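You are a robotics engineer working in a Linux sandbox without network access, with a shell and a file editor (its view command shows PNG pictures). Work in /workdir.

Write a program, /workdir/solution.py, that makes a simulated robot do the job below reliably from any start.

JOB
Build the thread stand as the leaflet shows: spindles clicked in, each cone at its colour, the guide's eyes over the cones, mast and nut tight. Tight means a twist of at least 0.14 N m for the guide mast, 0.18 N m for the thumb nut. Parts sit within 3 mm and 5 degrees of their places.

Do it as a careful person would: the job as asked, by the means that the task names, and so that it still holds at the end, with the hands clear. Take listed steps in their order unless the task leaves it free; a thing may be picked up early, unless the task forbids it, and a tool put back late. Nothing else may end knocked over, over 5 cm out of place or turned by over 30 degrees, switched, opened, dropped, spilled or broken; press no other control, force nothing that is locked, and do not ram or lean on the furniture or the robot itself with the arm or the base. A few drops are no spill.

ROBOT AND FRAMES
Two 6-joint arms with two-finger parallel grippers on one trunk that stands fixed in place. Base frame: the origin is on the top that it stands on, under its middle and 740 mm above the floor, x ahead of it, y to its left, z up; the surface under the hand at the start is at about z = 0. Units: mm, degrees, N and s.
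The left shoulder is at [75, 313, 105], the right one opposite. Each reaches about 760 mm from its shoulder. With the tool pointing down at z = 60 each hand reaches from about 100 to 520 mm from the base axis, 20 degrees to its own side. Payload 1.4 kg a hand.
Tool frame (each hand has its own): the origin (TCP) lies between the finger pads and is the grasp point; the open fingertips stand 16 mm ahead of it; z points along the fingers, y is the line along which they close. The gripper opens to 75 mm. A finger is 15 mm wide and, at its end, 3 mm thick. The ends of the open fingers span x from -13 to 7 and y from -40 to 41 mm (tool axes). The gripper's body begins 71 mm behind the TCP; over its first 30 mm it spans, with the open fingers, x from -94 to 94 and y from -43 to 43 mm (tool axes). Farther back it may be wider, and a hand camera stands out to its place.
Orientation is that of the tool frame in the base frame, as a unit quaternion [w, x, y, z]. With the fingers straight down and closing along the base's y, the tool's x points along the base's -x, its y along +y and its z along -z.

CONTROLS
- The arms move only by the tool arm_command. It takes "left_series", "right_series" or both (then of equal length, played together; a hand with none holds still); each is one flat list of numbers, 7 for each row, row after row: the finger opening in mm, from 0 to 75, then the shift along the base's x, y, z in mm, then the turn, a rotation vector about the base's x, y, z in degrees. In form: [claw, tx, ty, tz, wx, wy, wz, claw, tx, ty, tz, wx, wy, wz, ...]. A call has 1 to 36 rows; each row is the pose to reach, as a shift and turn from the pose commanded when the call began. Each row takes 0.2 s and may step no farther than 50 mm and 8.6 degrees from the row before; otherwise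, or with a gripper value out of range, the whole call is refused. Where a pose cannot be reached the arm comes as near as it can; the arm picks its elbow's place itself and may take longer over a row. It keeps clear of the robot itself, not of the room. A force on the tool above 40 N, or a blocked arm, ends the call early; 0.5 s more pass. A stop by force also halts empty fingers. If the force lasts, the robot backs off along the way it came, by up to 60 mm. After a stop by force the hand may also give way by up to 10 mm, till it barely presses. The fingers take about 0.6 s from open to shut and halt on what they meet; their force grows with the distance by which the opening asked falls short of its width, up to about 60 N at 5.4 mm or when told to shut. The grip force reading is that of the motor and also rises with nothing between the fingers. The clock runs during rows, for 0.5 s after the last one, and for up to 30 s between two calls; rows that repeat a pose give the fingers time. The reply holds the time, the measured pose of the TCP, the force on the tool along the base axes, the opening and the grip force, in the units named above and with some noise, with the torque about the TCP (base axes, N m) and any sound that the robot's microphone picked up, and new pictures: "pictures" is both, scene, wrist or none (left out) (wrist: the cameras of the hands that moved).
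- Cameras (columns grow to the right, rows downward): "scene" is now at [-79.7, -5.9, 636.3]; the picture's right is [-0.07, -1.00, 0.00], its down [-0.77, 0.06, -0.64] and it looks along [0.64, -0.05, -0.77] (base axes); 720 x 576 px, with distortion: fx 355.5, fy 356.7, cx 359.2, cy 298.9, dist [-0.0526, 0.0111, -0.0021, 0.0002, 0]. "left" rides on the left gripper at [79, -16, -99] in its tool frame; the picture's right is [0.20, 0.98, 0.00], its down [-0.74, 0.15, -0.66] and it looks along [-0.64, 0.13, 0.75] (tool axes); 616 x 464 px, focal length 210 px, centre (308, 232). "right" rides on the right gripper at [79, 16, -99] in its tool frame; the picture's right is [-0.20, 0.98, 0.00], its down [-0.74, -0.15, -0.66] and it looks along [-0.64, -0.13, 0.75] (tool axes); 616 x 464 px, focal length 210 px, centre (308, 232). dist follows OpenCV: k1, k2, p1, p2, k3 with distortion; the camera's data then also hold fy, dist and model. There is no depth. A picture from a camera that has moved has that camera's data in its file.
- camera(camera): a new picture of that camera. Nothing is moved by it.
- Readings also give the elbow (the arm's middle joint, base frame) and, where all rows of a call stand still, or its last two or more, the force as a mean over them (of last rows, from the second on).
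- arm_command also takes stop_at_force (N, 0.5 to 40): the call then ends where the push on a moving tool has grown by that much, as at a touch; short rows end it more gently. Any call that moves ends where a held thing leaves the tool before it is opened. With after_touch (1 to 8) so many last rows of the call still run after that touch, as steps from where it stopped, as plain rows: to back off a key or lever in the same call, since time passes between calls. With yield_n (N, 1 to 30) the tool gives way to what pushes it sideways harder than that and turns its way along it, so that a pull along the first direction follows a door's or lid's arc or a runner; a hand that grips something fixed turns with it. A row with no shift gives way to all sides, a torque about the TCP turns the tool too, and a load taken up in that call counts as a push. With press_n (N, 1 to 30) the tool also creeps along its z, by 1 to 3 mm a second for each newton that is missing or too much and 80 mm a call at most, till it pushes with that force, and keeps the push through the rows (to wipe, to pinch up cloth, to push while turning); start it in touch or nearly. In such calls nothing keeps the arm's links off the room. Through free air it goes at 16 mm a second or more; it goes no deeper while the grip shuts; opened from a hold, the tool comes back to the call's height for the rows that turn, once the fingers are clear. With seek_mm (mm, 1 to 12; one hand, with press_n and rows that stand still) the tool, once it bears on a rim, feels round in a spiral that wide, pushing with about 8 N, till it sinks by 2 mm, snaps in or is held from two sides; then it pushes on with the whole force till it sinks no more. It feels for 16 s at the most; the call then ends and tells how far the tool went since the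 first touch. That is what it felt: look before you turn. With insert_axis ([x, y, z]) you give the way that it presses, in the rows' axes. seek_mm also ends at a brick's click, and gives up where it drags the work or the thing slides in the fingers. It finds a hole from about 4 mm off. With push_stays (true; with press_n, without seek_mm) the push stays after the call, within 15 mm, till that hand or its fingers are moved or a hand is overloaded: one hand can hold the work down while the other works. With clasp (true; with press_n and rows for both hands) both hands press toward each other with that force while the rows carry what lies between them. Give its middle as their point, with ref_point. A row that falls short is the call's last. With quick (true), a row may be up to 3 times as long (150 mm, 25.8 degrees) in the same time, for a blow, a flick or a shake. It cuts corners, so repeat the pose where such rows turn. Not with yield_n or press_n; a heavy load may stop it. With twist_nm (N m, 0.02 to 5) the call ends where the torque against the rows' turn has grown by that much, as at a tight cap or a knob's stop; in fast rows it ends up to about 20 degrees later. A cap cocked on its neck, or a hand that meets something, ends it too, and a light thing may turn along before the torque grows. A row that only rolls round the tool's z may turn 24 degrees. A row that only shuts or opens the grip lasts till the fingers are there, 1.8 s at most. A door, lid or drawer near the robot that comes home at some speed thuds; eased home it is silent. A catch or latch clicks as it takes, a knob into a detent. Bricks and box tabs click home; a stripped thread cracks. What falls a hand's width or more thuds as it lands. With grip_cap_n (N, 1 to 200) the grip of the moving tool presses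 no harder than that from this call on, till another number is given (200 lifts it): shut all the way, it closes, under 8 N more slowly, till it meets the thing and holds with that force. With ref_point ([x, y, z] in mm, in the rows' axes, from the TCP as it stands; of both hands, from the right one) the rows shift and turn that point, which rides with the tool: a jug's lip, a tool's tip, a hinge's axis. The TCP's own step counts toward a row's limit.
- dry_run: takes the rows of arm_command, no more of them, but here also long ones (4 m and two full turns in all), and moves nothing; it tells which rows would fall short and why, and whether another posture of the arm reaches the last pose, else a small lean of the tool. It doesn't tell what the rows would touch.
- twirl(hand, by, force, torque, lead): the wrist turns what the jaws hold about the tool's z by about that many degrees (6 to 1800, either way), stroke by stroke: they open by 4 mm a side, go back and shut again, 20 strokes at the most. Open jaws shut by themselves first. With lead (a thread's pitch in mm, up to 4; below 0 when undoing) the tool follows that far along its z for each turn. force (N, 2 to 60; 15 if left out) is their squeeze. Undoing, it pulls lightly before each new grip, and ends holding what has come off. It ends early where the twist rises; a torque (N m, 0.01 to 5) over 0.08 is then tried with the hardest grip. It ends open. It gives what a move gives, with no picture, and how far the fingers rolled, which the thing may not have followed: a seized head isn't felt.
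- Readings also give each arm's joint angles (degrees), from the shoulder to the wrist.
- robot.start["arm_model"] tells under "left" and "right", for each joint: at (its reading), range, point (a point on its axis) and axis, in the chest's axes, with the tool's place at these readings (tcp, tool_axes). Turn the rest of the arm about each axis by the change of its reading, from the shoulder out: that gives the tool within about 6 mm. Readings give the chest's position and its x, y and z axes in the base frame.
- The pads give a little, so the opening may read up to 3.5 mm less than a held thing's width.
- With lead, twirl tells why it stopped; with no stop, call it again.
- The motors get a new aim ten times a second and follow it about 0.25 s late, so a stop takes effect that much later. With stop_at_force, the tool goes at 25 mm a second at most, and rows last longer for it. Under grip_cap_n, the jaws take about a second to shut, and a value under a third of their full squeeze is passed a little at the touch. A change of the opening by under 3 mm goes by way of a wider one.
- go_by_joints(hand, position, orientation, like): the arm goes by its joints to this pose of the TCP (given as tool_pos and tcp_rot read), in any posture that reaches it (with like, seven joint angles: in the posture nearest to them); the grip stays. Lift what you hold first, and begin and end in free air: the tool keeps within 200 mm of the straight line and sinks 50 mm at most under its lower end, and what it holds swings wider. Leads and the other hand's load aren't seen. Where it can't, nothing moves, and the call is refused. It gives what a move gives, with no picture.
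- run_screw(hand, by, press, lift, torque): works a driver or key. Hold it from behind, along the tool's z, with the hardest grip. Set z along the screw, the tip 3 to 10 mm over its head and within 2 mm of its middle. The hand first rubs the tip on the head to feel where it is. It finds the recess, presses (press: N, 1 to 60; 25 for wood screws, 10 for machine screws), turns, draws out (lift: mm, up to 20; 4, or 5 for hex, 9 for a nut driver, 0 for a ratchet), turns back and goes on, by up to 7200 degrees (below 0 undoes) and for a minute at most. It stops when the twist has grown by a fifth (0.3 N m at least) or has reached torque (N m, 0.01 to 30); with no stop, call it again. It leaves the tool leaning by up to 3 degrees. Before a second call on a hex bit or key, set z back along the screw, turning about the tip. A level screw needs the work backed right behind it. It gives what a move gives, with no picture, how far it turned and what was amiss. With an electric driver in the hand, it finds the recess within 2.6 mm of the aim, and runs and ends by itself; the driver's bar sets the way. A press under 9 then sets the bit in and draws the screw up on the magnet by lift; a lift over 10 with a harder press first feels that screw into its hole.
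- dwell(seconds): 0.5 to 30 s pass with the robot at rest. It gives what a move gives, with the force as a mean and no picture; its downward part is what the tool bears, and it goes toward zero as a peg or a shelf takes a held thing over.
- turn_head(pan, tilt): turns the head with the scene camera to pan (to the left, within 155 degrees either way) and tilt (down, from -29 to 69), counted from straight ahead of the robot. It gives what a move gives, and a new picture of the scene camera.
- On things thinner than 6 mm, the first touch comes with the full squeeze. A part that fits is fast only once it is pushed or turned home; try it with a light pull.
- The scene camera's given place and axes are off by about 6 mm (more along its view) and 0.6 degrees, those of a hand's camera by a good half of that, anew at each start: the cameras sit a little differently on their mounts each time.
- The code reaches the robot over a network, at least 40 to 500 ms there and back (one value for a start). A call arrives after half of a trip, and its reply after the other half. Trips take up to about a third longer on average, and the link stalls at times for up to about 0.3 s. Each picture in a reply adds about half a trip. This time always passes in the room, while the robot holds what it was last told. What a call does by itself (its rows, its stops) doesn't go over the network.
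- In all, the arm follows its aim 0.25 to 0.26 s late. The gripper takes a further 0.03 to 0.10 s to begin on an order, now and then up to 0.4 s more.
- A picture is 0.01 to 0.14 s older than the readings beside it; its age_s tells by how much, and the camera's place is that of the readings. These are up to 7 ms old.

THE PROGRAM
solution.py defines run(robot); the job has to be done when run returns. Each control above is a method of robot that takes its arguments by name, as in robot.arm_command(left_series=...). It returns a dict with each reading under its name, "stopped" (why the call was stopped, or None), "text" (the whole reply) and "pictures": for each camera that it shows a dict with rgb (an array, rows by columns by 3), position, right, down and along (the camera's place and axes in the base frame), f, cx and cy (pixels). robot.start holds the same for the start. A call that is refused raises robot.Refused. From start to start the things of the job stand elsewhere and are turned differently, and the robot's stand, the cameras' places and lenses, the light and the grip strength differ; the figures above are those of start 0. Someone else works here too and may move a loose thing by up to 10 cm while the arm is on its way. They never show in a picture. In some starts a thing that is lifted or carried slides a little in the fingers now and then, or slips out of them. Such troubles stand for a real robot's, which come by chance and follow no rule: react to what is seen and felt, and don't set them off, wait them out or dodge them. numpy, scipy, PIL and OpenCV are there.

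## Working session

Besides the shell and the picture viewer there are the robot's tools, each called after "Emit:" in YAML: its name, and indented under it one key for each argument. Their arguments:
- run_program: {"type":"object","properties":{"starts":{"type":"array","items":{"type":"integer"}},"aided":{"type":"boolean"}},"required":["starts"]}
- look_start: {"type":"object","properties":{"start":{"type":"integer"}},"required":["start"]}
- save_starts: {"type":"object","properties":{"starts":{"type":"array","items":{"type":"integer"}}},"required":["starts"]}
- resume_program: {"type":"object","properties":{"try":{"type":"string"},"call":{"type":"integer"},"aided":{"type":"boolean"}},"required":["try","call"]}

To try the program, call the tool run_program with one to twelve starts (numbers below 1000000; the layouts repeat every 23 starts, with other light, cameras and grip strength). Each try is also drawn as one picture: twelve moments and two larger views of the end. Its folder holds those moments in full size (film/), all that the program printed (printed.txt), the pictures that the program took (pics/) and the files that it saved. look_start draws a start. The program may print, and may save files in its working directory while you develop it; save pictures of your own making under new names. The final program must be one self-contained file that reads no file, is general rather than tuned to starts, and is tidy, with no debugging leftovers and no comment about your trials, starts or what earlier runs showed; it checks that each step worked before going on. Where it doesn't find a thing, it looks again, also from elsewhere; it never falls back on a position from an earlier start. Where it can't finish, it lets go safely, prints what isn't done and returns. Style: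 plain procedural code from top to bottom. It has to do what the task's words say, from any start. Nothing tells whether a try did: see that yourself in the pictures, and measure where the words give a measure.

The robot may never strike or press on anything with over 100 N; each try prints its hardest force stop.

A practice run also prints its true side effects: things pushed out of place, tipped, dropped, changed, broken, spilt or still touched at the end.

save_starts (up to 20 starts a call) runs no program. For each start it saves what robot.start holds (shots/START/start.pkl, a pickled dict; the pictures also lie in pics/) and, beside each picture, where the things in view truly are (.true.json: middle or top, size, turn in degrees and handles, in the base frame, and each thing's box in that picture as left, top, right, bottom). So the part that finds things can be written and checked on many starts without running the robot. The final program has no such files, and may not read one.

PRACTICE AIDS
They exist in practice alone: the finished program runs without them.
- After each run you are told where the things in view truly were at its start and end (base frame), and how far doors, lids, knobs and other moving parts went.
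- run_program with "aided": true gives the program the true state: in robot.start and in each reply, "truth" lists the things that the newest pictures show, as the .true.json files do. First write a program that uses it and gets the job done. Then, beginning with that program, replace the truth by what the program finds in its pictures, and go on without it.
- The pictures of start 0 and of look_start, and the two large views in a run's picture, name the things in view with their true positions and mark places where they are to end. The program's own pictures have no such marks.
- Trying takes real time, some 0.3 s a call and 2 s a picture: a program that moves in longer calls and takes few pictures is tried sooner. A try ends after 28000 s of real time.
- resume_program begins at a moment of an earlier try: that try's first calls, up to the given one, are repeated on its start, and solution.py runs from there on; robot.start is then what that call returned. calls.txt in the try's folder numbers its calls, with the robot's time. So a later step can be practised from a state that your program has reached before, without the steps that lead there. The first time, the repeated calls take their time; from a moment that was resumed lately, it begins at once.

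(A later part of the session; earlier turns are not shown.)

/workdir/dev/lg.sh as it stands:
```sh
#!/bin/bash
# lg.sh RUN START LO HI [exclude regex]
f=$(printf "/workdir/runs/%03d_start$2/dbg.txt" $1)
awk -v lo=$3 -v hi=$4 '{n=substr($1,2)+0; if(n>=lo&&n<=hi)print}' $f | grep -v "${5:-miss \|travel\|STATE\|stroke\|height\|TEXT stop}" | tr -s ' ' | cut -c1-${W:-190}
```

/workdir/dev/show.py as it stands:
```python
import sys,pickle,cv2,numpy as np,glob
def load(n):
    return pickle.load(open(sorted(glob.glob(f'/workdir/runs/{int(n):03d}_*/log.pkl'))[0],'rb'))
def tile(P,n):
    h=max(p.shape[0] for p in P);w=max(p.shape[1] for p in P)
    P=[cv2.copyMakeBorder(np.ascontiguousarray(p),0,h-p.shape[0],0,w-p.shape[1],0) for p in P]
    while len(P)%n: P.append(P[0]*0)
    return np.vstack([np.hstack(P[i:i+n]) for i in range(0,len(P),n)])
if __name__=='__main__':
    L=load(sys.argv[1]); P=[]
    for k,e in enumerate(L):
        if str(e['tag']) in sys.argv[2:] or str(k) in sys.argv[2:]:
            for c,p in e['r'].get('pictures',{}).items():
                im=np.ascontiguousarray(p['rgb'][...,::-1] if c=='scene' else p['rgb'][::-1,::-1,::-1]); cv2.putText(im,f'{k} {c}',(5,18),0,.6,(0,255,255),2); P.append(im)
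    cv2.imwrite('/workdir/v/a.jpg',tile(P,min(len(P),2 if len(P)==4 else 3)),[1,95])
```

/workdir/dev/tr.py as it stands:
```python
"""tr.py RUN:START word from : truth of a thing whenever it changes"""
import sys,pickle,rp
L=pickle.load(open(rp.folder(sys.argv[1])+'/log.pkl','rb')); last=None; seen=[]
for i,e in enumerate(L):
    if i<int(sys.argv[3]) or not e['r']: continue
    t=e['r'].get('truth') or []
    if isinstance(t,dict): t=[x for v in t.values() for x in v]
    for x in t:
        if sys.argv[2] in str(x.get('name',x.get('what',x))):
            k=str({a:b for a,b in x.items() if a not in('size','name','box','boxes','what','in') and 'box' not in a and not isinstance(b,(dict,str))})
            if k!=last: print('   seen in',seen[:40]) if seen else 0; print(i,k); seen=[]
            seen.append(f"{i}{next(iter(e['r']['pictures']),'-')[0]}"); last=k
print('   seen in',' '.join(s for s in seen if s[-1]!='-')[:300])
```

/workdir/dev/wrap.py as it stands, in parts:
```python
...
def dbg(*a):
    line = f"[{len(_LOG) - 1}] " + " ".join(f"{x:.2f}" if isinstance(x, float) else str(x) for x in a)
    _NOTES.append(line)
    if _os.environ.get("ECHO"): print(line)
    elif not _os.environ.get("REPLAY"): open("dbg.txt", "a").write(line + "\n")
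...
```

```bash
cd /workdir/dev; W=200 ./lg.sh 24 203 492 604 "miss\|travel" | head -90; python3 tr.py 24:203 guide 395 | cut -c1-200 | head -70 | awk 'NR%2==1'
```

```text
[492] gap 30.70 [-2.67 -1.39 -2.71]
[494] look left guide:Y(0.59/0.34/0.8/0.5)
[494] held 30.70 0 [ 0.69 0.05 -0.11 0.21 0.44 -0.13]
[497] look left guide:Y(0.48/0.40/0.8/2.3 SLID)
[497] held 30.70 0 [ 1.06 0.57 -0.08 1.81 6.77 -6.92]
[502] TEXT left hand out of reach, approached as far as the arm can: row 5 (row 5: joint 4 at its end (1 is at the shoulder); short by 4.0 mm and 0.0 degrees)
[506] look left guide:Y(0.47/0.33/0.9/2.9)
[506] PLAN guide left 1.61 30.00 [122.23 532.17 0. ] [ 0. 0. 165.]
[509] look left guide:Y(0.52/0.39/0.9/2.2 SLID)
[511] look left guide:Y(0.52/0.33/0.9/1.1 SLID)
[513] gap 30.70 [ 0.68 -0.21 0.5 ]
[515] look left guide:N(0.43/0.39/0.7/1.2 SLID)
[515] held 30.70 2 [0. 0. 0. 0. 0. 0.]
[518] look left guide:Y(0.55/0.44/0.7/1.4 SLID) plate:Y(1.00/0.95/0.4/0.4) mast:Y(0.84/0.68/0.9/0.9)
[518] held 30.70 0 [ 0.55 0.52 -1.14 -3.99 2.93 0.1 ]
[520] look left guide:Y(0.51/0.39/0.7/0.4) plate:Y(1.00/0.95/0.4/0.4) mast:Y(0.86/0.64/0.9/0.8)
[520] held 30.70 0 [-0.07 -0.01 0.05 0.08 -0.14 0.07]
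[520] aim [0. 0.] [0.12 0.24]
[524] lowered [ 0.7 -0.78 1.13] [-3.5 1.5 3.6]
[526] look left guide:Y(0.52/0.41/0.7/0.4) plate:Y(1.00/0.94/0.4/0.5) mast:Y(0.90/0.66/0.9/0.7)
[526] held 30.70 0 [-0. -0.02 0.02 -0.13 -0.04 0. ]
[526] aim [1.57 0.28] [0.13 0.22]
[530] lowered [ 0.95 -0.09 1.24] [-1.7 0.1 5. ]
[532] look left guide:Y(0.52/0.41/0.7/0.1) plate:Y(1.00/0.95/0.4/0.1) mast:Y(0.86/0.63/0.9/0.5)
[532] held 30.70 0 [-0. -0.01 -0. 0.07 0.05 0.01]
[532] aim [-1.57 -0.29] [0.13 0.21]
[536] lowered [ 2.18 -0.17 1.29] [-0.8 0.4 2.2]
[538] look left guide:Y(0.50/0.40/0.7/0.4) plate:Y(1.00/0.94/0.4/0.5) mast:Y(0.86/0.68/0.9/0.8)
[538] held 30.70 0 [-0. 0. -0.02 0. 0. 0. ]
[538] aim [0.58 1.23] [0.13 0.2 ]
[543] lowered [0.63 0.13 0.95] [-1.2 0.4 3.5]
[545] look left guide:Y(0.51/0.42/0.7/0.4) plate:Y(1.00/0.94/0.4/0.2) mast:Y(0.85/0.66/0.9/0.6)
[545] held 30.70 0 [-0. 0. -0.01 0. -0. -0. ]
[545] aim [ 0.99 -0.94] [0.14 0.19]
[550] lowered [ 0.56 -1.13 1.38] [-1.5 0.1 3.6]
[552] look left guide:Y(0.49/0.40/0.7/0.1) plate:Y(1.00/0.95/0.4/0.3) mast:Y(0.87/0.67/0.9/0.8)
[552] held 30.70 0 [-0.01 0. -0.01 0. 0. -0. ]
[552] aim [2.95 0.53] [0.14 0.18]
[556] lowered [ 1.75 -0.16 1.2 ] [-2.4 1. 3.2]
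[558] look left guide:Y(0.51/0.41/0.7/0.4) plate:Y(1.00/0.95/0.4/0.4) mast:Y(0.82/0.64/0.9/0.6)
[558] held 30.70 0 [-0. 0. -0.02 0. 0. -0. ]
[558] aim [-0.77 -1.36] [0.14 0.17]
[560] lowered [ 1.15 -0.09 1.01] [-1.3 0.5 3.5]
[562] look left guide:Y(0.49/0.42/0.7/0.1) plate:Y(1.00/0.95/0.4/0.2) mast:Y(0.89/0.63/0.9/0.5)
[562] held 30.70 0 [-0.01 0. -0. 0. -0. -0. ]
[562] aim [-1.2 1. ] [0.14 0.16]
[565] lowered [ 1.03 -1.03 1.2 ] [-0.5 -0.7 2.5]
[567] look left guide:Y(0.48/0.41/0.7/0.1) plate:Y(1.00/0.95/0.4/0.2) mast:Y(0.85/0.65/0.9/0.5)
[567] held 30.70 0 [-0. 0. -0. -0. 0. -0.]
[567] aim [1.99 1.38] [0.14 0.15]
[570] lowered [ 2.51 -1.57 1.48] [-0.5 0.4 2.8]
[572] look left guide:Y(0.51/0.41/0.7/0.5) plate:Y(1.00/0.94/0.4/0.5) mast:Y(0.84/0.66/0.9/0.6)
[572] held 30.70 0 [-0. 0. -0.01 0. 0. -0. ]
[572] aim [ 2.34 -0.59] [0.14 0.14]
[577] lowered [ 3.25 -1.09 1.54] [-0.6 -0.6 4.5]
[579] look left guide:Y(0.48/0.41/0.7/0.4) plate:Y(1.00/0.94/0.4/0.4) mast:Y(0.86/0.65/0.9/0.5)
[579] held 30.70 0 [-0. -0. -0.01 0. 0. 0. ]
[579] aim [-2.95 -0.53] [0.15 0.14]
[582] lowered [ 3.4 -1.55 1.15] [-1.5 0.3 3.4]
[584] look left guide:Y(0.46/0.42/0.7/0.4) plate:Y(1.00/0.94/0.4/0.2) mast:Y(0.86/0.64/0.9/0.6)
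[584] held 30.70 0 [-0. 0. -0.01 0. -0. -0. ]
[584] aim [-0.39 2.16] [0.15 0.14]
[587] lowered [ 3.15 -0.85 1.4 ] [-1.1 0.1 3.2]
[589] look left guide:Y(0.48/0.38/0.7/0.4) plate:Y(1.00/0.94/0.4/0.3) mast:Y(0.83/0.66/0.9/0.7)
[589] held 30.70 0 [-0. 0. -0.01 0. 0. 0. ]
[589] aim [ 0.4 -2.16] [0.15 0.13]
[592] lowered [ 1.55 -0.77 1.29] [-0.2 0.7 4.5]
[594] look left guide:Y(0.49/0.41/0.7/0.1) plate:Y(1.00/0.96/0.4/0.2) mast:Y(0.84/0.66/0.9/0.4)
[594] held 30.70 0 [-0. 0. -0.01 0. -0. 0. ]
[594] aim [4.13 0.75] [0.15 0.13]
[599] lowered [ 2.02 -0.9 1.47] [-1. 0.5 4.2]
[600] TROUBLE the guide does not go on
[600] STATE guide [ 0. 0. 165.]
[604] look left guide:N(0.45/0.40/0.7/0.7)
[604] held 30.70 2 [0. 0. 0. 0. 0. 0.]
395 {'centre': [317.0, 51.0, 10.0], 'yaw': -133.0, 'tilt': 174, 'foot_top_z': [-7.0, 27.0]}
395 {'centre': [304.0, 200.0, 113.0], 'yaw': -129.0, 'tilt': 0, 'foot_top_z': [17.0, 208.0]}
396 {'centre': [317.0, 51.0, 10.0], 'yaw': -133.0, 'tilt': 174, 'foot_top_z': [-7.0, 27.0]}
396 {'centre': [304.0, 200.0, 113.0], 'yaw': -129.0, 'tilt': 0, 'foot_top_z': [17.0, 208.0]}
397 {'centre': [317.0, 51.0, 10.0], 'yaw': -133.0, 'tilt': 174, 'foot_top_z': [-7.0, 27.0]}
397 {'centre': [304.0, 200.0, 113.0], 'yaw': -129.0, 'tilt': 0, 'foot_top_z': [17.0, 208.0]}
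398 {'centre': [317.0, 51.0, 10.0], 'yaw': -133.0, 'tilt': 174, 'foot_top_z': [-7.0, 27.0]}
398 {'centre': [304.0, 200.0, 113.0], 'yaw': -129.0, 'tilt': 0, 'foot_top_z': [17.0, 208.0]}
399 {'centre': [317.0, 51.0, 10.0], 'yaw': -133.0, 'tilt': 174, 'foot_top_z': [-7.0, 27.0]}
399 {'centre': [304.0, 200.0, 113.0], 'yaw': -129.0, 'tilt': 0, 'foot_top_z': [17.0, 208.0]}
400 {'centre': [317.0, 51.0, 10.0], 'yaw': -133.0, 'tilt': 174, 'foot_top_z': [-7.0, 27.0]}
400 {'centre': [304.0, 200.0, 113.0], 'yaw': -129.0, 'tilt': 0, 'foot_top_z': [17.0, 208.0]}
401 {'centre': [319.0, 47.0, 10.0], 'yaw': -121.0, 'tilt': 175, 'foot_top_z': [-6.0, 25.0]}
401 {'centre': [304.0, 200.0, 113.0], 'yaw': -129.0, 'tilt': 0, 'foot_top_z': [17.0, 208.0]}
402 {'centre': [317.0, 46.0, 33.0], 'yaw': -122.0, 'tilt': 174, 'foot_top_z': [16.0, 50.0]}
402 {'centre': [304.0, 200.0, 113.0], 'yaw': -129.0, 'tilt': 0, 'foot_top_z': [17.0, 208.0]}
403 {'centre': [317.0, 46.0, 33.0], 'yaw': -122.0, 'tilt': 174, 'foot_top_z': [16.0, 50.0]}
403 {'centre': [304.0, 200.0, 113.0], 'yaw': -129.0, 'tilt': 0, 'foot_top_z': [17.0, 208.0]}
404 {'centre': [317.0, 46.0, 33.0], 'yaw': -122.0, 'tilt': 174, 'foot_top_z': [16.0, 50.0]}
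404 {'centre': [304.0, 200.0, 113.0], 'yaw': -129.0, 'tilt': 0, 'foot_top_z': [17.0, 208.0]}
405 {'centre': [188.0, -38.0, 13.0], 'yaw': -159.0, 'tilt': 179, 'foot_top_z': [5.0, 22.0]}
405 {'centre': [304.0, 200.0, 113.0], 'yaw': -129.0, 'tilt': 0, 'foot_top_z': [17.0, 208.0]}
406 {'centre': [188.0, -38.0, 13.0], 'yaw': -159.0, 'tilt': 179, 'foot_top_z': [4.0, 22.0]}
406 {'centre': [304.0, 200.0, 113.0], 'yaw': -129.0, 'tilt': 0, 'foot_top_z': [17.0, 208.0]}
407 {'centre': [188.0, -38.0, 13.0], 'yaw': -159.0, 'tilt': 179, 'foot_top_z': [4.0, 22.0]}
407 {'centre': [304.0, 200.0, 113.0], 'yaw': -129.0, 'tilt': 0, 'foot_top_z': [17.0, 208.0]}
408 {'centre': [190.0, -38.0, 8.0], 'yaw': -159.0, 'tilt': 179, 'foot_top_z': [-1.0, 18.0]}
408 {'centre': [304.0, 200.0, 113.0], 'yaw': -129.0, 'tilt': 0, 'foot_top_z': [17.0, 208.0]}
409 {'centre': [191.0, -38.0, 12.0], 'yaw': -159.0, 'tilt': 179, 'foot_top_z': [3.0, 22.0]}
409 {'centre': [304.0, 200.0, 113.0], 'yaw': -129.0, 'tilt': 0, 'foot_top_z': [17.0, 208.0]}
410 {'centre': [194.0, -45.0, 9.0], 'yaw': -158.0, 'tilt': 178, 'foot_top_z': [-2.0, 19.0]}
410 {'centre': [304.0, 200.0, 113.0], 'yaw': -129.0, 'tilt': 0, 'foot_top_z': [17.0, 208.0]}
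411 {'centre': [194.0, -45.0, 9.0], 'yaw': -158.0, 'tilt': 178, 'foot_top_z': [-2.0, 19.0]}
411 {'centre': [304.0, 200.0, 113.0], 'yaw': -129.0, 'tilt': 0, 'foot_top_z': [17.0, 208.0]}
412 {'centre': [194.0, -45.0, 8.0], 'yaw': -158.0, 'tilt': 180, 'foot_top_z': [0.0, 16.0]}Traceback (most recent call last):
  File "/workdir/dev/tr.py", line 11, in <module>
    if k!=last: print('   seen in',seen[:40]) if seen else 0; print(i,k); seen=[]
                                                              ~~~~~^^^^^
BrokenPipeError: [Errno 32] Broken pipe
```

```bash
cd /workdir/dev; export OMP_NUM_THREADS=1; python3 tr.py 24:190 spindle 384 2>/dev/null | grep -v "310.0, 94.0\|386.0, 396\|388.0, 435" | cut -c1-200 | awk '$1<430 || ($1>540 && $1<570)' ; W=200 ./lg.sh 24 190 385 420 | head -70
```

```text
[385] look left spindle 0:Y(0.82/0.62/1.0/0.7)
[385] PLAN spindle 0 left 5.58 60.00 [184.41 540.19 6.02] [-56. -56. -11.]
[388] look left spindle 0:Y(0.60/0.72/1.0/0.5) adapter 0:Y pad 2:Y adapter 1:Y
[390] look left spindle 0:Y(0.78/0.70/1.0/0.2)
[398] gap 10.40 [-0.43 -5.62 -2.29]
[400] look left spindle 0:Y(0.94/0.69/0.7/1.5)
[400] held 10.40 0 [ 2.08 -1.05 -2.03 0.57 1.66 -0.27]
[404] look left spindle 0:Y(0.89/0.69/0.7/0.7) plate:Y(0.93/0.60/0.7/0.2)
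[404] held 10.40 0 [ 0.16 -0.02 -1.16 0.03 0.41 0.03]
[406] look left spindle 0:Y(0.92/0.69/0.7/0.7) plate:Y(0.94/0.60/0.7/0.8)
[406] held 10.40 0 [ 0.19 -0.06 -1.28 0.07 0.34 0.03]
[406] aim [0. 0.] [0. 0.]
[414] lowered [ 5. -2.97 -1.42] [ 0.1 -0.4 1.4]
[416] look left spindle 0:Y(0.87/0.67/0.7/0.4) plate:Y(0.95/0.57/0.7/0.5)
[416] held 10.40 0 [-0.05 -0. 0.03 -0. -0.02 -0.01]
[416] aim [ 1.39 -0.8 ] [0. 0.]
```

```bash
cd /workdir/dev; cat > low.py <<'E'
import glob,re,collections
import numpy as np
res=collections.defaultdict(list)
for f in sorted(glob.glob('../runs/02[1-4]_start*/dbg.txt')):
    name=None; aims=[]
    def flush():
        if name and aims: res[name].append((f.split('/')[2],aims[:]))
    for l in open(f):
        m=re.search(r'PLAN (\w+)',l)
        if m: flush(); name=m.group(1); aims=[]
        if ' aim ' in l: aims.append([])
        m=re.search(r'lowered \[([^\]]*)\]',l)
        if m and aims: aims[-1].append([float(x) for x in m.group(1).split()])
    flush()
for k,v in res.items():
    print(k,len(v),collections.Counter(len(a) for _,a in v))
for f,a in res['spindle']+res['mast']+res['nut']:
    if len(a)>1: print(f,[tuple(np.round(x[-1],1).tolist()) for x in a if x][:7])
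E
python3 low.py | cut -c1-250
```

```text
mast 47 Counter({1: 35, 2: 4, 13: 3, 3: 2, 12: 1, 4: 1, 5: 1})
spindle 139 Counter({1: 114, 2: 11, 3: 8, 6: 2, 14: 2, 13: 1, 8: 1})
pad 131 Counter({1: 125, 2: 4, 3: 2})
adapter 130 Counter({1: 126, 2: 2, 3: 1, 4: 1})
red 32 Counter({1: 32})
blue 31 Counter({1: 31})
yellow 32 Counter({1: 32})
green 33 Counter({1: 33})
guide 40 Counter({1: 33, 2: 4, 5: 1, 3: 1, 14: 1})
nut 37 Counter({1: 24, 2: 6, 24: 2, 12: 2, 15: 1, 10: 1, 3: 1})
021_start115 [(7.1, -4.1, -0.5), (0.9, -0.1, -7.2)]
021_start127 [(2.4, -5.2, -0.0), (0.3, -0.1, -7.8)]
021_start136 [(3.9, -3.4, -0.9), (-0.3, -0.3, -7.8)]
022_start139 [(-0.6, 0.7, -1.2), (-2.0, 0.3, -10.2)]
022_start144 [(2.3, -4.3, -0.4), (4.3, -3.8, -10.9), (3.2, -4.9, -2.5), (2.2, -3.8, -2.5), (3.9, -2.3, -2.8), (2.3, -1.8, -2.6), (4.6, -4.0, -9.9)]
022_start144 [(3.1, -5.8, -0.2), (3.5, -5.7, -0.0), (4.0, -2.2, -2.1), (2.7, -4.1, -0.6), (3.0, -3.9, -0.6), (1.8, -2.0, -5.8)]
022_start145 [(0.7, -2.8, -2.3), (-0.0, -0.6, -6.4)]
022_start146 [(3.9, 4.3, -1.5), (2.4, 6.8, -0.5), (3.4, 4.5, -1.3), (3.2, 4.0, 0.0), (2.6, 5.5, 0.4), (2.7, 4.9, 0.1), (2.3, 3.6, -3.0)]
022_start148 [(2.4, -2.0, -2.2), (1.7, -2.9, -2.3), (3.1, -1.2, -7.5)]
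022_start148 [(1.4, -1.0, -1.4), (1.9, -2.0, -8.6)]
022_start152 [(4.5, -3.9, -0.2), (0.2, -1.1, -8.9)]
023_start165 [(-0.6, -1.7, -1.1), (0.5, 0.3, -7.8)]
023_start168 [(-1.0, -1.6, -1.4), (2.6, -3.2, -0.6), (-0.9, -0.5, -6.7)]
023_start168 [(0.5, 2.8, -0.7), (4.6, 3.0, -0.5), (0.7, 1.1, -5.8)]
023_start169 [(3.3, -3.4, -0.7), (6.4, -4.1, -0.8), (0.3, -1.7, -11.1)]
023_start169 [(2.6, -2.3, -2.8), (0.0, -0.1, -8.9)]
023_start177 [(4.0, -5.4, 0.3), (4.2, -4.0, 0.3), (0.6, -0.4, -7.9)]
024_start184 [(-0.2, 0.3, -2.6), (4.6, -2.2, -0.7), (0.3, -0.3, -6.8)]
024_start190 [(5.0, -3.0, -1.4), (3.9, -3.0, -1.1), (4.2, -0.9, -1.2), (5.1, -2.3, -1.0), (3.4, -5.0, -1.2), (5.5, -1.4, -1.3), (6.1, -1.6, -1.2)]
024_start190 [(3.1, -4.1, -2.8), (6.1, -6.1, -3.6), (6.6, -2.2, -3.5), (7.3, -0.7, -3.8), (6.0, -5.4, -3.6), (3.2, -3.8, -2.9), (6.3, -3.1, -3.8)]
024_start191 [(0.5, -1.2, -0.9), (5.7, -4.0, 0.4), (1.1, -0.4, -6.0)]
024_start198 [(2.9, 1.0, -0.4), (4.0, 1.5, -0.4), (0.5, 0.8, -7.5)]
024_start201 [(-0.4, -1.2, -16.1), (3.2, -0.2, -0.7), (1.7, 0.1, 0.1), (1.8, 0.8, -0.8), (1.7, 1.3, -0.1), (0.7, -1.1, -8.7)]
024_start203 [(2.1, 4.3, -1.9), (0.5, 2.0, -7.0)]
024_start206 [(1.2, -2.6, -1.9), (-0.7, 0.8, -9.8)]
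021_start117 [(-1.8, -2.3, -2.0), (-2.1, -3.1, -7.9)]
022_start139 [(2.9, 4.2, -1.9), (6.1, 6.0, -1.8), (3.9, 3.1, -8.2), (4.8, 4.7, -3.2), (4.0, 4.5, -3.4), (4.9, 6.1, -3.4), (4.8, 5.7, -3.6)]
022_start143 [(3.6, 4.8, -2.0), (1.6, 1.4, -1.5), (5.2, 6.3, -1.2), (3.6, 2.9, -1.5), (3.3, 1.5, -1.6), (4.9, 6.6, -1.2), (2.0, 2.4, -1.4)]
022_start144 [(-6.2, -5.1, -13.8), (-6.3, -2.6, -12.9), (-1.4, 0.1, -9.4), (5.8, 4.6, 2.0), (3.9, 3.6, 1.8), (3.9, 5.1, 1.9), (2.5, 4.9, 1.8)]
022_start148 [(3.4, 3.0, -1.7), (3.4, 2.5, -1.6), (5.6, 3.9, -1.9), (6.5, 5.5, -1.4), (4.3, 3.8, -1.5), (3.4, 1.2, -1.2), (4.6, 4.2, -1.2)]
022_start155 [(4.9, -2.0, -1.6), (2.0, -2.4, -5.2)]
023_start174 [(3.6, -0.2, -4.0), (-0.9, 0.9, -8.7)]
023_start176 [(5.6, -2.7, -1.9), (6.2, -3.0, -2.1), (3.2, -0.2, -5.7)]
024_start184 [(-0.2, 1.0, -1.9), (-3.0, -4.1, -8.4)]
024_start186 [(1.0, 3.5, -1.8), (-1.4, -2.4, -1.3), (3.8, 7.9, -1.8), (1.1, -1.5, -7.9)]
024_start189 [(3.4, -1.9, -3.5), (2.9, -3.3, -4.3), (4.5, -2.5, -4.1), (2.0, -2.6, -3.9), (-0.1, -1.3, -9.8)]
024_start190 [(6.1, -4.2, -2.5), (2.2, -1.5, -2.8), (-0.3, 0.7, -8.2)]
021_start117 [(-1.8, -0.4, -0.9), (0.6, 1.0, -0.8), (-1.2, 0.8, -1.1), (0.8, 1.8, -0.8), (0.3, 1.7, -0.9), (-0.2, 1.6, -0.7), (1.4, 2.7, -1.6)]
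021_start117 [(0.4, 1.4, -1.0), (0.8, 1.2, -1.0), (0.6, 2.7, -1.2), (0.5, 1.0, -1.3), (0.9, 2.0, -0.7), (1.8, 2.8, -1.1), (1.5, 2.8, -1.2)]
021_start118 [(-0.4, 0.4, -0.6), (0.4, 1.4, -4.6)]
021_start126 [(1.2, -0.2, 0.0), (0.8, 1.1, -3.9)]
021_start134 [(1.2, 1.4, -0.6), (0.5, 2.1, -0.3), (-1.0, 2.0, -0.1), (0.5, 1.2, -0.5), (0.4, 2.0, -0.2), (1.1, 1.2, -0.4), (0.4, 1.3, -0.4)]
021_start135 [(-0.4, 0.2, -1.4), (1.5, 0.4, -5.0)]
021_start137 [(-1.4, 0.0, -1.0), (1.2, 0.4, -5.0)]
022_start139 [(0.2, -0.1, 0.9), (0.9, -0.3, -0.0), (0.6, 3.6, -1.6), (1.0, 1.3, 0.8), (1.3, 0.9, -0.8), (2.8, 0.7, -0.2), (0.9, 3.0, -0.5)]
022_start139 [(-0.0, -0.4, -0.9), (-0.3, -0.7, -5.0)]
022_start143 [(0.1, -0.5, 0.2), (0.9, 6.3, -5.1), (0.2, 0.6, 1.1), (0.8, 0.1, -0.1), (1.8, 1.9, 1.6), (2.4, 4.7, 0.8), (0.8, 0.1, 0.3)]
022_start146 [(4.0, 2.1, 0.4), (1.9, 2.8, 2.3), (2.2, 1.6, 2.1), (2.4, 1.7, 1.9), (0.4, -0.8, 2.0), (5.4, 3.1, 1.8), (5.9, 2.2, 2.0)]
022_start152 [(-1.0, 0.8, -1.3), (1.0, 0.9, -0.1), (0.6, 0.5, -4.3)]
023_start165 [(-0.5, 0.2, -1.0), (1.1, 0.6, -4.6)]
```

```bash
cd /workdir/dev; export OMP_NUM_THREADS=1; cat tr.py; cat crop.py; python3 crop.py raw 2 150 130 470 400 3 24:190:390,400,406,416,559,571
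```

```text
"""tr.py RUN:START word from : truth of a thing whenever it changes"""
import sys,pickle,rp
L=pickle.load(open(rp.folder(sys.argv[1])+'/log.pkl','rb')); last=None; seen=[]
for i,e in enumerate(L):
    if i<int(sys.argv[3]) or not e['r']: continue
    t=e['r'].get('truth') or []
    if isinstance(t,dict): t=[x for v in t.values() for x in v]
    for x in t:
        if sys.argv[2] in str(x.get('name',x.get('what',x))):
            k=str({a:b for a,b in x.items() if a not in('size','name','box','boxes','what','in') and 'box' not in a and not isinstance(b,(dict,str))})
            if k!=last: print('   seen in',seen[:40]) if seen else 0; print(i,k); seen=[]
            seen.append(f"{i}{next(iter(e['r']['pictures']),'-')[0]}"); last=k
print('   seen in',' '.join(s for s in seen if s[-1]!='-')[:300])
"""crop.py mode scale x0 y0 x1 y1 cols RUN:START:i,j,k ... (fractions of the upright picture)"""
import sys,cv2,numpy as np
import rp
from show import tile
mode=sys.argv[1]; s=float(sys.argv[2]); x0,y0,x1,y1=map(float,sys.argv[3:7]); P=[]
def add(t,im):
    h,w=im.shape[:2]; im=np.ascontiguousarray(im[int(h*y0):int(h*y1),int(w*x0):int(w*x1)]); cv2.putText(im,t,(5,18),0,.6,(0,255,255),2); P.append(im)
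for a in sys.argv[8:]:
    f,want=a.rsplit(':',1); want=list(map(int,want.split(',')))
    if mode=='raw':
        L,F=rp.pics(rp.folder(f))
        for w in want:
            (i,c),p=max(((k,p) for k,p in F.items() if k[0]<=w),key=lambda x:x[0]); im=cv2.resize(cv2.imread(p),None,fx=s,fy=s,interpolation=cv2.INTER_CUBIC); add(f'{f}:{i}',im if c=='scene' else im[::-1,::-1])
    else: rp.replay(f,max(want),lambda G,i,v: add(f'{f}:{i}',rp.overlay(G,v,s=s)) if i in want else None)
cv2.imwrite('/workdir/v/a.jpg',tile(P,int(sys.argv[7])),[1,92])Traceback (most recent call last):
  File "/workdir/dev/crop.py", line 13, in <module>
    (i,c),p=max(((k,p) for k,p in F.items() if k[0]<=w),key=lambda x:x[0]); im=cv2.resize(cv2.imread(p),None,fx=s,fy=s,interpolation=cv2.INTER_CUBIC); add(f'{f}:{i}',im if c=='scene' else im[::-1,::-1])
                                                                                                                                                       ~~~^^^^^^^^^^^^^^^^^^^^^^^^^^^^^^^^^^^^^^^^^^^^^^^^
  File "/workdir/dev/crop.py", line 7, in add
    h,w=im.shape[:2]; im=np.ascontiguousarray(im[int(h*y0):int(h*y1),int(w*x0):int(w*x1)]); cv2.putText(im,t,(5,18),0,.6,(0,255,255),2); P.append(im)
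                                                                                            ~~~~~~~~~~~^^^^^^^^^^^^^^^^^^^^^^^^^^^^^^^^
cv2.error: OpenCV(4.12.0) :-1: error: (-5:Bad argument) in function 'putText'
> Overload resolution failed:
>  - Layout of the output array img is incompatible with cv::Mat
>  - Expected Ptr<cv::UMat> for argument 'img'
```

View /workdir/v/a.jpg

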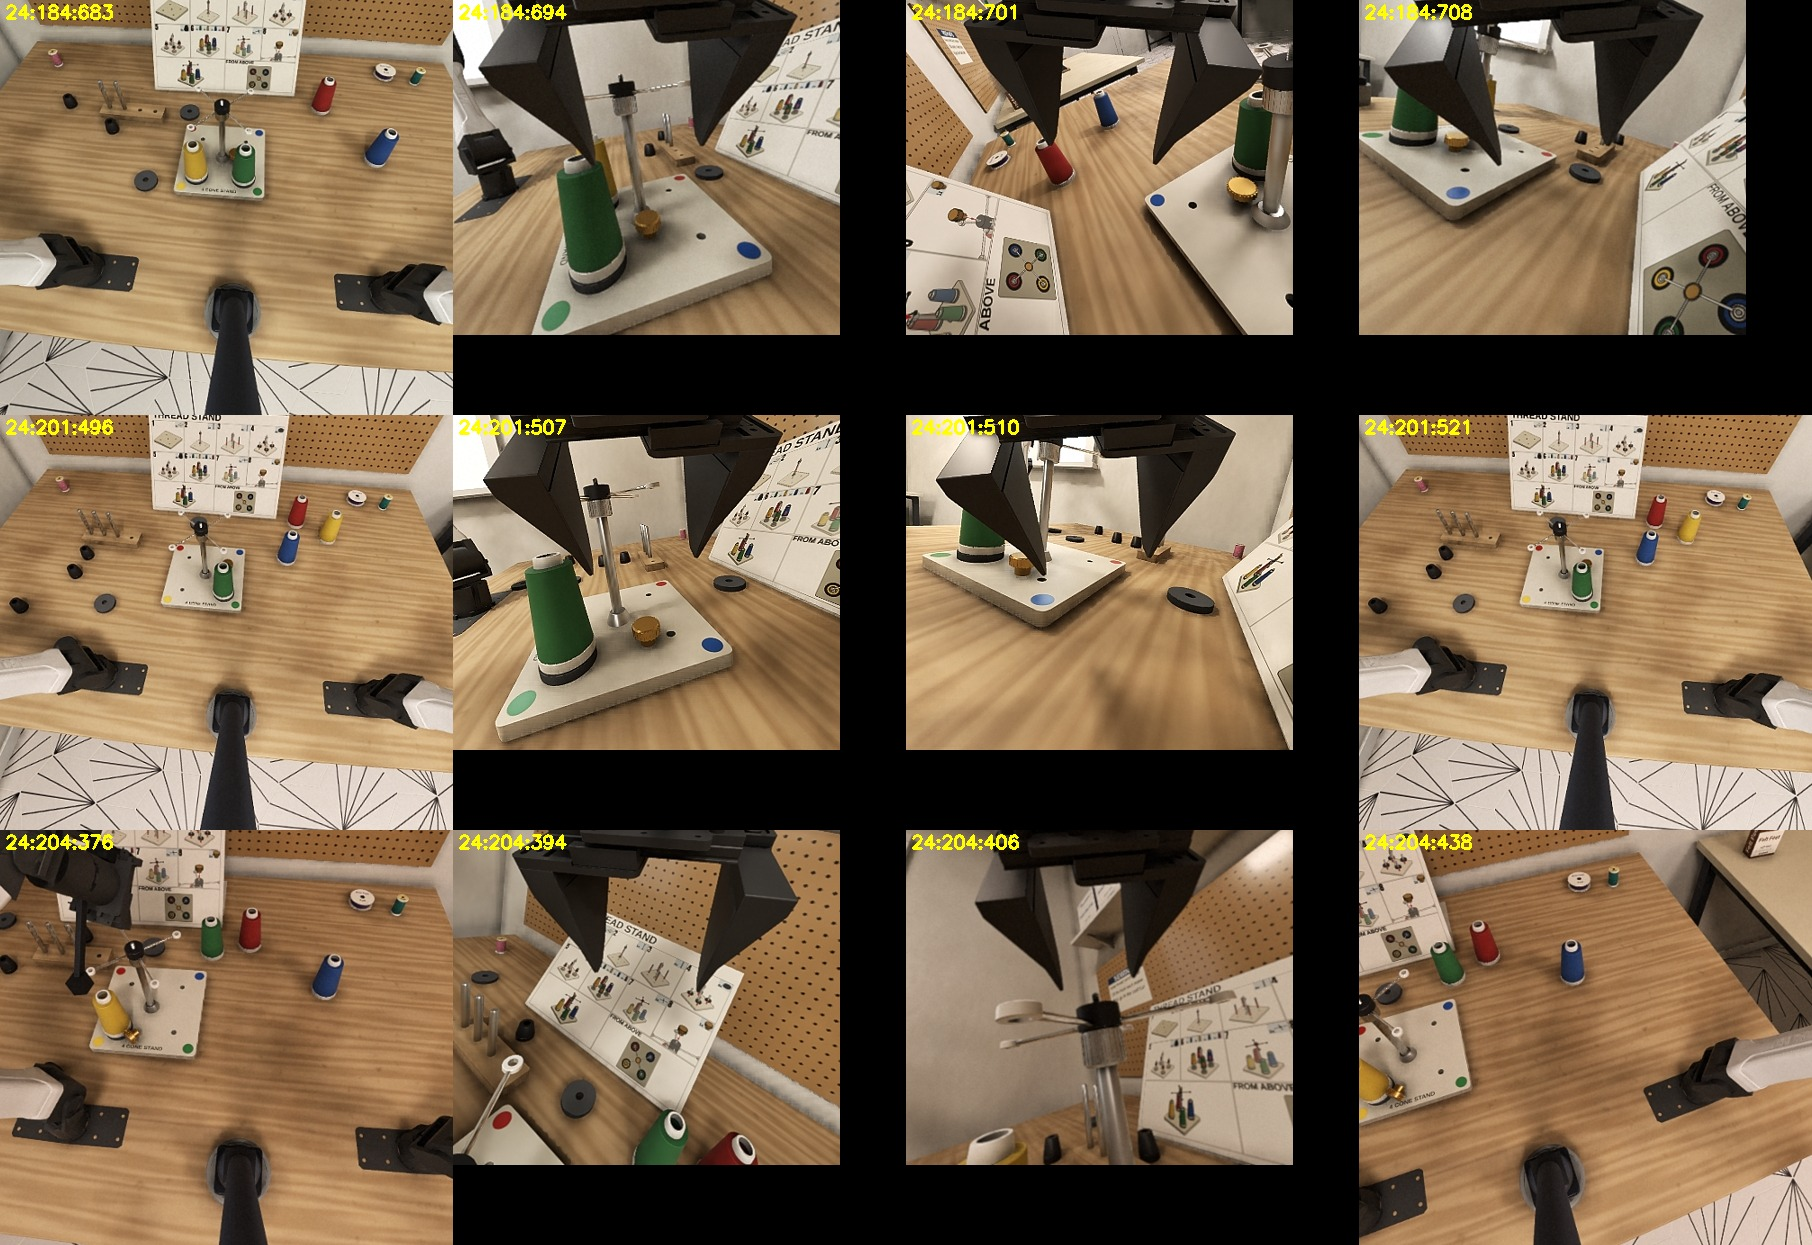

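```bash
cd /workdir/dev; export OMP_NUM_THREADS=1; python3 crop.py raw 2.2 0.25 0.2 0.75 0.95 3 24:190:390,400,406,416,559,571 && echo ok
```

```text
ok
```

View /workdir/v/a.jpg

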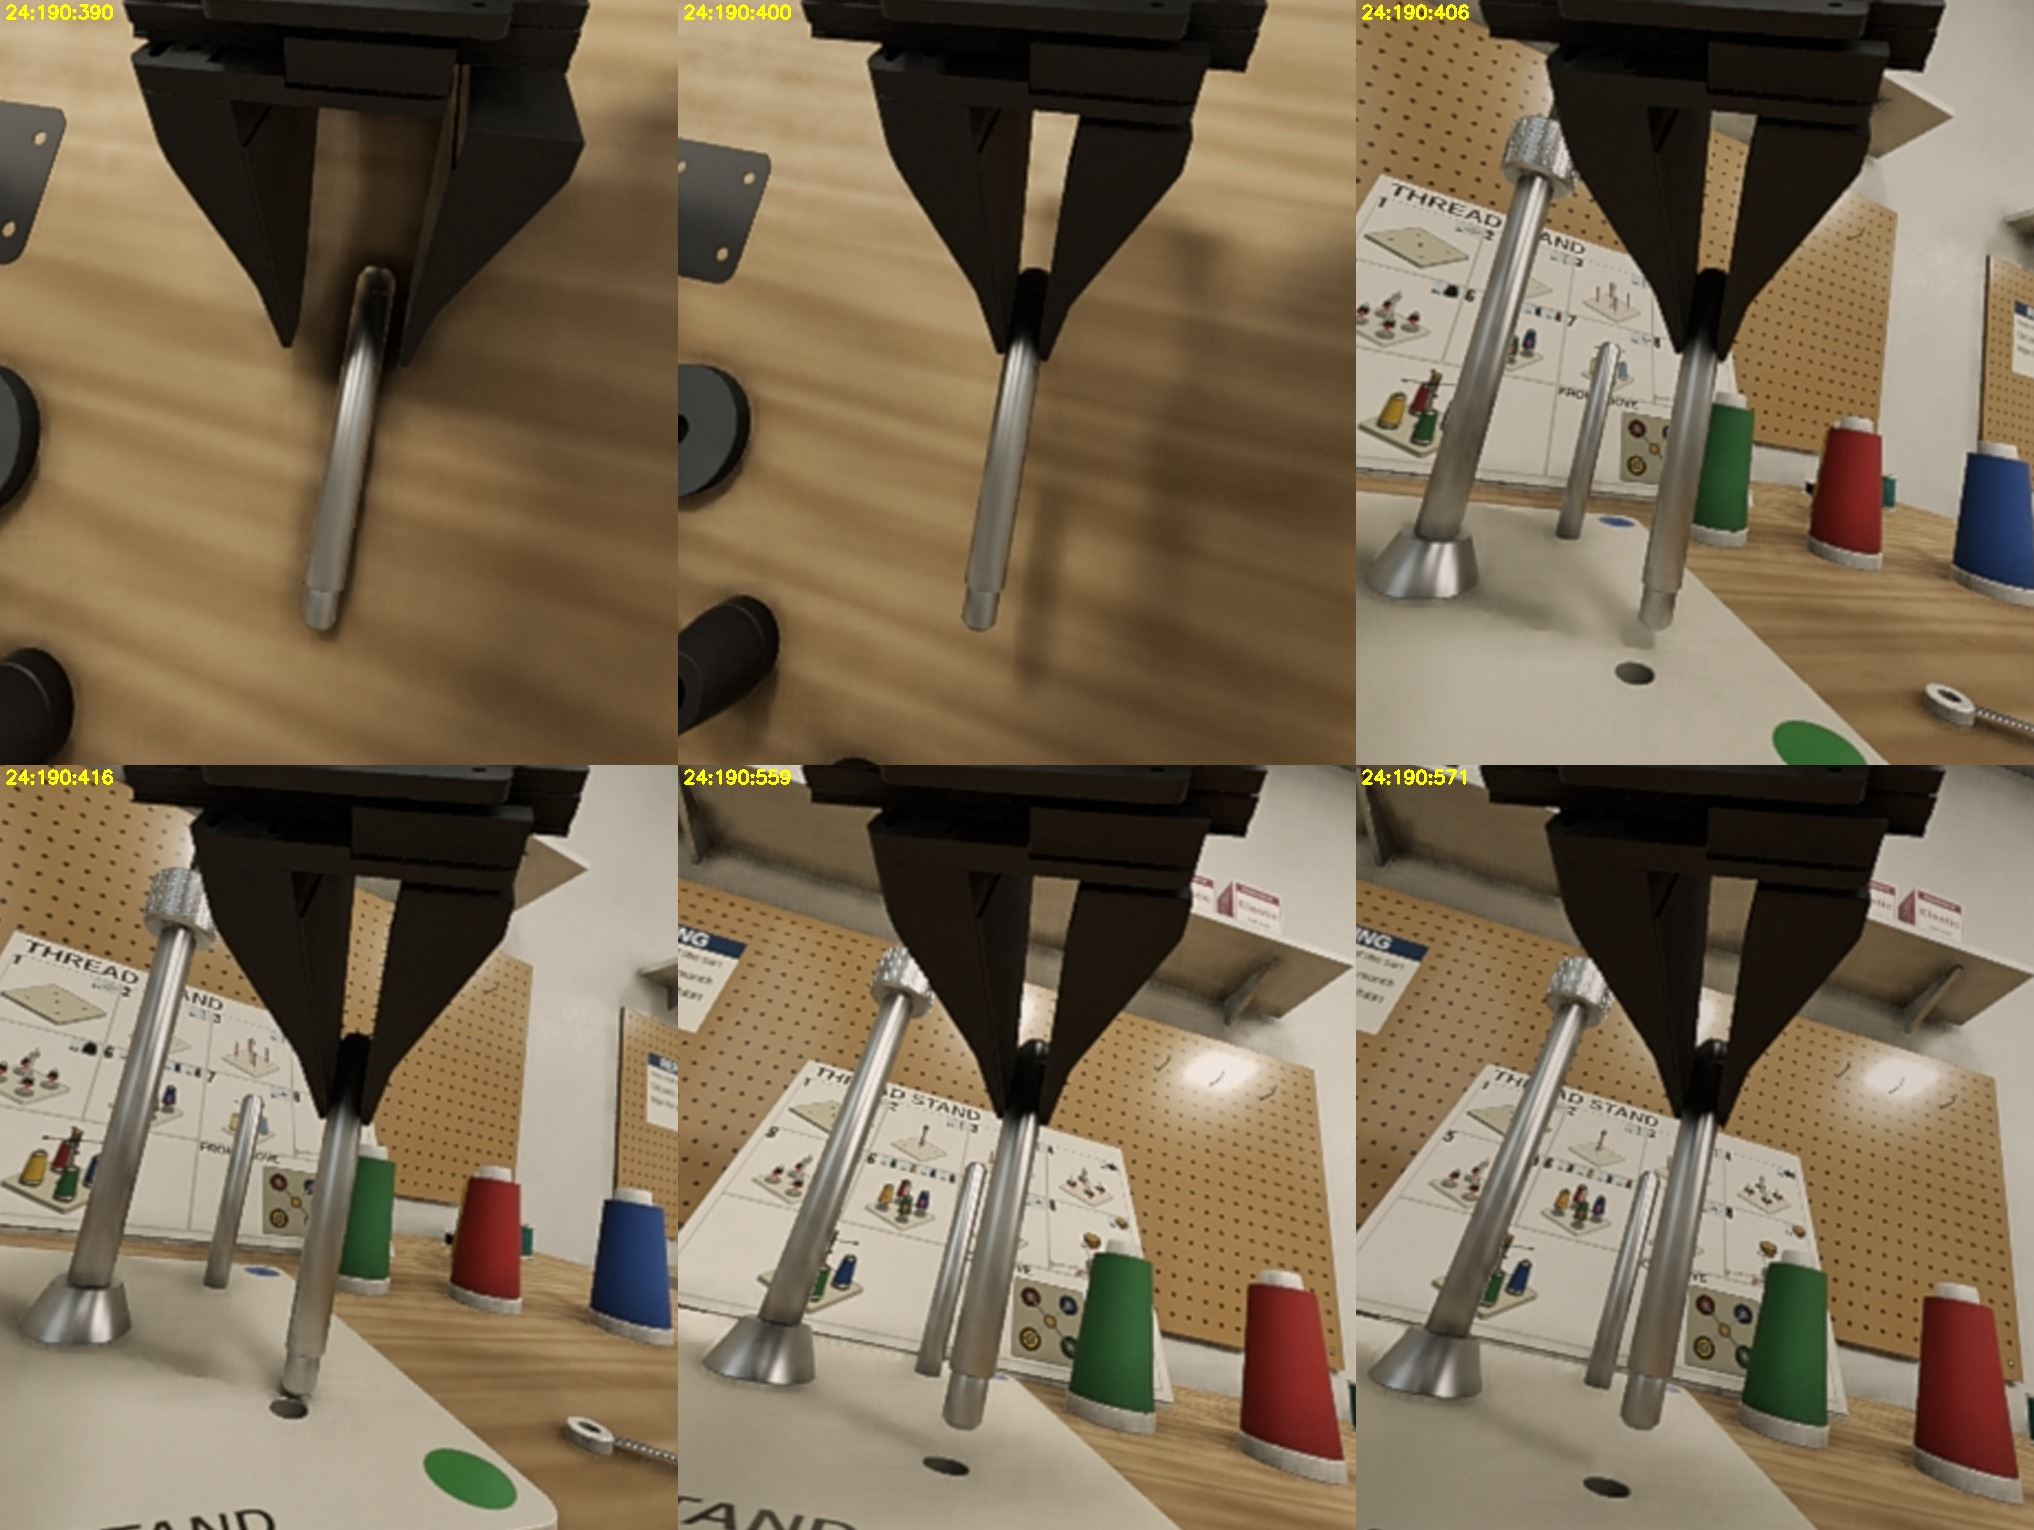

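```bash
cd /workdir; grep -n "SHAPES = " -A32 src/p1_model.py; grep -n "def end_for_end" -A8 src/*.py; grep -n "def measure" -A48 src/p3_vision.py; grep -n "def best_fit" -A30 src/p3_vision.py
```

```text
201:SHAPES = {
202-    "plate": [solid(None, drum(4, 0, 13))] + [solid(None, drum(11, -PLATE_TOP, -2), at=at) for at in HOLES],
203-    "rack": [solid(None, drum(18, -RACK_TOP, -2), at=at) for at in RACK_HOLES.values()],
204-    "mast": [solid("steel", [(0, 0), (17, 0), (10, 14), (7, 14), (7, 145), (14, 145), (14, 165), (2.5, 165),
205-                             (2.5, 191), (0, 191)], 0.8)],
206-    "spindle": [solid("steel", [(0, 0), (3, 0), (4.8, 2.5), (4.8, PIN), (6, PIN), (6, 103.5), (4, 106), (0, 106)], 0.5)],
207-    "pad": [solid("dark", washer(6.3, 28, 10), 0.8, creases=(3,))],
208-    "adapter": [solid("dark", [(6.3, 0), (17.4, 0), (17.4, 8.5), (12.9, 34), (6.3, 34), (6.3, 0)], 1, creases=(4,))],
209-    "guide": [solid("dark", washer(3.1, 15.8, 16), 0.8, creases=(3,))]
210-             + [solid("light", washer(3.1, 7.9, 4), 1, at=at) for at in HOLES]
211-             + [solid(None, drum(2, 15, 70), at=2 * UP, axes=rot_z(angle * DEG) @ rot_y(90 * DEG))
212-                for angle in (45, 135, 225, 315)],
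213-    "nut": [solid("brass", [(0, 0), (8.8, 0), (8.8, 12), (15.1, 12), (15.1, 24), (0, 24)], 1.7)],
214-    **{colour: cone_shape(colour) for colour in COLOURS},
215-}
216-RESTING_LEANS_DEG = {"rack": [0], "mast": [0, 91], "spindle": [90], "pad": [0], "adapter": [0, 99, 180], "guide": [0, 180],
217-                     "nut": [0, 62, 90, 180], **{colour: [0, 94.5] for colour in COLOURS}}
218-
219-
220-def frusta_of(shape):
221-    """Rows of (foot x y z, axis x y z, length, foot radius, top radius) that fill a shape."""
222-    rows = []
223-    for body in shape:
224-        place, axes = body["pose"]
225-        for (r0, z0), (r1, z1) in zip(body["profile"], body["profile"][1:]):
226-            if z1 > z0:
227-                rows.append([*(place + z0 * axes[:, 2]), *axes[:, 2], z1 - z0, r0, r1])
228-    return np.array(rows)
229-
230-
231-FRUSTA = {kind: frusta_of(shape) for kind, shape in SHAPES.items()}
232-MIDDLE = {kind: (rows[:, 2] + rows[:, 5] * rows[:, 6]).max() / 2 * UP for kind, rows in FRUSTA.items()}
233-
src/p1_model.py:250:def end_for_end(kind, pose):
src/p1_model.py-251-    return tipped(kind, pose, np.r_[0, 0, 0, np.pi * pose[1][:, 0]])
src/p1_model.py-252-
src/p1_model.py-253-
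src/p1_model.py-254-def standing_on(kind, spot, axes):
src/p1_model.py-255-    """The pose of a part so turned that has its middle over a spot and its lowest point at the spot's height."""
src/p1_model.py-256-    rows = frusta_at(kind, (np.zeros(3), axes))
src/p1_model.py-257-    slant = norm(rows[:, 3:5], axis=1)
src/p1_model.py-258-    lowest = (rows[:, 2] + np.minimum(-rows[:, 7] * slant, rows[:, 5] * rows[:, 6] - rows[:, 8] * slant)).min()
357:def measure(view, name, least=0.45, loose=np.zeros((6, 1)), learn=True):
358-    """Fits a part to a picture and takes the fit in. True: seen, False: not there, None: not in view.
359-
360-    The part may have slid in the modes of loose; the fit itself tells whether it has. A hand's camera
361-    shows what that hand holds always in the same way, so only the first few such close-ups count.
362-    """
363-    part, pose, camera = PARTS[name], part_pose(name), camera_pose(view)
364-    others = standing_frusta(name, *(racked() if name == "rack" else ()))
365-    points, _, _, share = outline(view, part["kind"], pose, others)
366-    if len(points) < 12 or share < 0.15:
367-        return None
368-    rows = sensitivity(lambda: chain(camera, chain(invert(camera_pose(view)), part_pose(name))),
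369-                       [name, view["camera"], part["holder"]])
370-    blur = np.diag(pose_spread(0.05 + 0.12 * norm(pose[0] - camera[0]) / view["lens"][0, 0], 0.2, 0.08, 0.08) ** 2)
371-    fit = best_fit(view, part["kind"], pose, others, rows @ BELIEF["cov"] @ rows.T + blur,
372-                   rows[:, BELIEF["slots"][name]] @ loose)
373-    if not fit:
374-        return None
375-    view.setdefault("fits", {})[name] = f"{fit['snug']:.2f}/{fit['score']:.2f}/{share:.1f}/{norm(fit['guess']):.1f}" + " SLID" * bool(fit["slid"])  # dbg
376-    least -= 0.08 * (part["kind"] in ("spindle", "rack"))
377-    if fit["snug"] < least or (fit["score"] < 0.7 * least and fit["snug"] < 0.8) or norm(fit["guess"]) > 6:
378-        if share < 0.5:
379-            return None
380-        part["misses"] += 1
381-        return False
382-    part.update(misses=0, close_ups=part["close_ups"] + 1 if part["holder"] == view["camera"] and not fit["slid"] else 0)
383-    if learn and not part["unsure"] and part["close_ups"] < 4:
384-        doubt(name, loose * fit["slid"])
385-        soften = np.linalg.inv(np.eye(6) + fit["information"] @ fit["whiten"] @ blur @ fit["whiten"].T)
386-        fuse(fit["whiten"] @ rows, soften @ fit["information"], soften @ fit["pull"])
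387-    return True
388-
389-
345:def best_fit(view, kind, pose, others, firm, slide=np.zeros((6, 1))):
346-    """The likeliest fit of a part whose pose has the covariance firm, unless it has slid in the modes of slide."""
347-    root = np.linalg.cholesky(firm + slide @ slide.T)
348-    whiten = np.linalg.inv(root)
349-    guesses = rough_fits(view, kind, pose, others, root) + [np.zeros(6)] * bool(slide.any())
350-    fits = list(filter(None, (fine_fit(view, kind, pose, others, root, guess) for guess in guesses)))
351-    for fit in fits:
352-        slid = evidence(fit, np.eye(6)) > evidence(fit, whiten @ firm @ whiten.T) + 6
353-        fit.update(whiten=whiten, slid=slid, merit=fit["snug"] + fit["score"] - 0.008 * norm(fit["guess"]) ** 2 - 0.03 * slid)
354-    return max(fits, key=lambda fit: fit["merit"], default=None)
355-
356-
357-def measure(view, name, least=0.45, loose=np.zeros((6, 1)), learn=True):
358-    """Fits a part to a picture and takes the fit in. True: seen, False: not there, None: not in view.
359-
360-    The part may have slid in the modes of loose; the fit itself tells whether it has. A hand's camera
361-    shows what that hand holds always in the same way, so only the first few such close-ups count.
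362-    """
363-    part, pose, camera = PARTS[name], part_pose(name), camera_pose(view)
364-    others = standing_frusta(name, *(racked() if name == "rack" else ()))
365-    points, _, _, share = outline(view, part["kind"], pose, others)
366-    if len(points) < 12 or share < 0.15:
367-        return None
368-    rows = sensitivity(lambda: chain(camera, chain(invert(camera_pose(view)), part_pose(name))),
369-                       [name, view["camera"], part["holder"]])
370-    blur = np.diag(pose_spread(0.05 + 0.12 * norm(pose[0] - camera[0]) / view["lens"][0, 0], 0.2, 0.08, 0.08) ** 2)
371-    fit = best_fit(view, part["kind"], pose, others, rows @ BELIEF["cov"] @ rows.T + blur,
372-                   rows[:, BELIEF["slots"][name]] @ loose)
373-    if not fit:
374-        return None
375-    view.setdefault("fits", {})[name] = f"{fit['snug']:.2f}/{fit['score']:.2f}/{share:.1f}/{norm(fit['guess']):.1f}" + " SLID" * bool(fit["slid"])  # dbg
```

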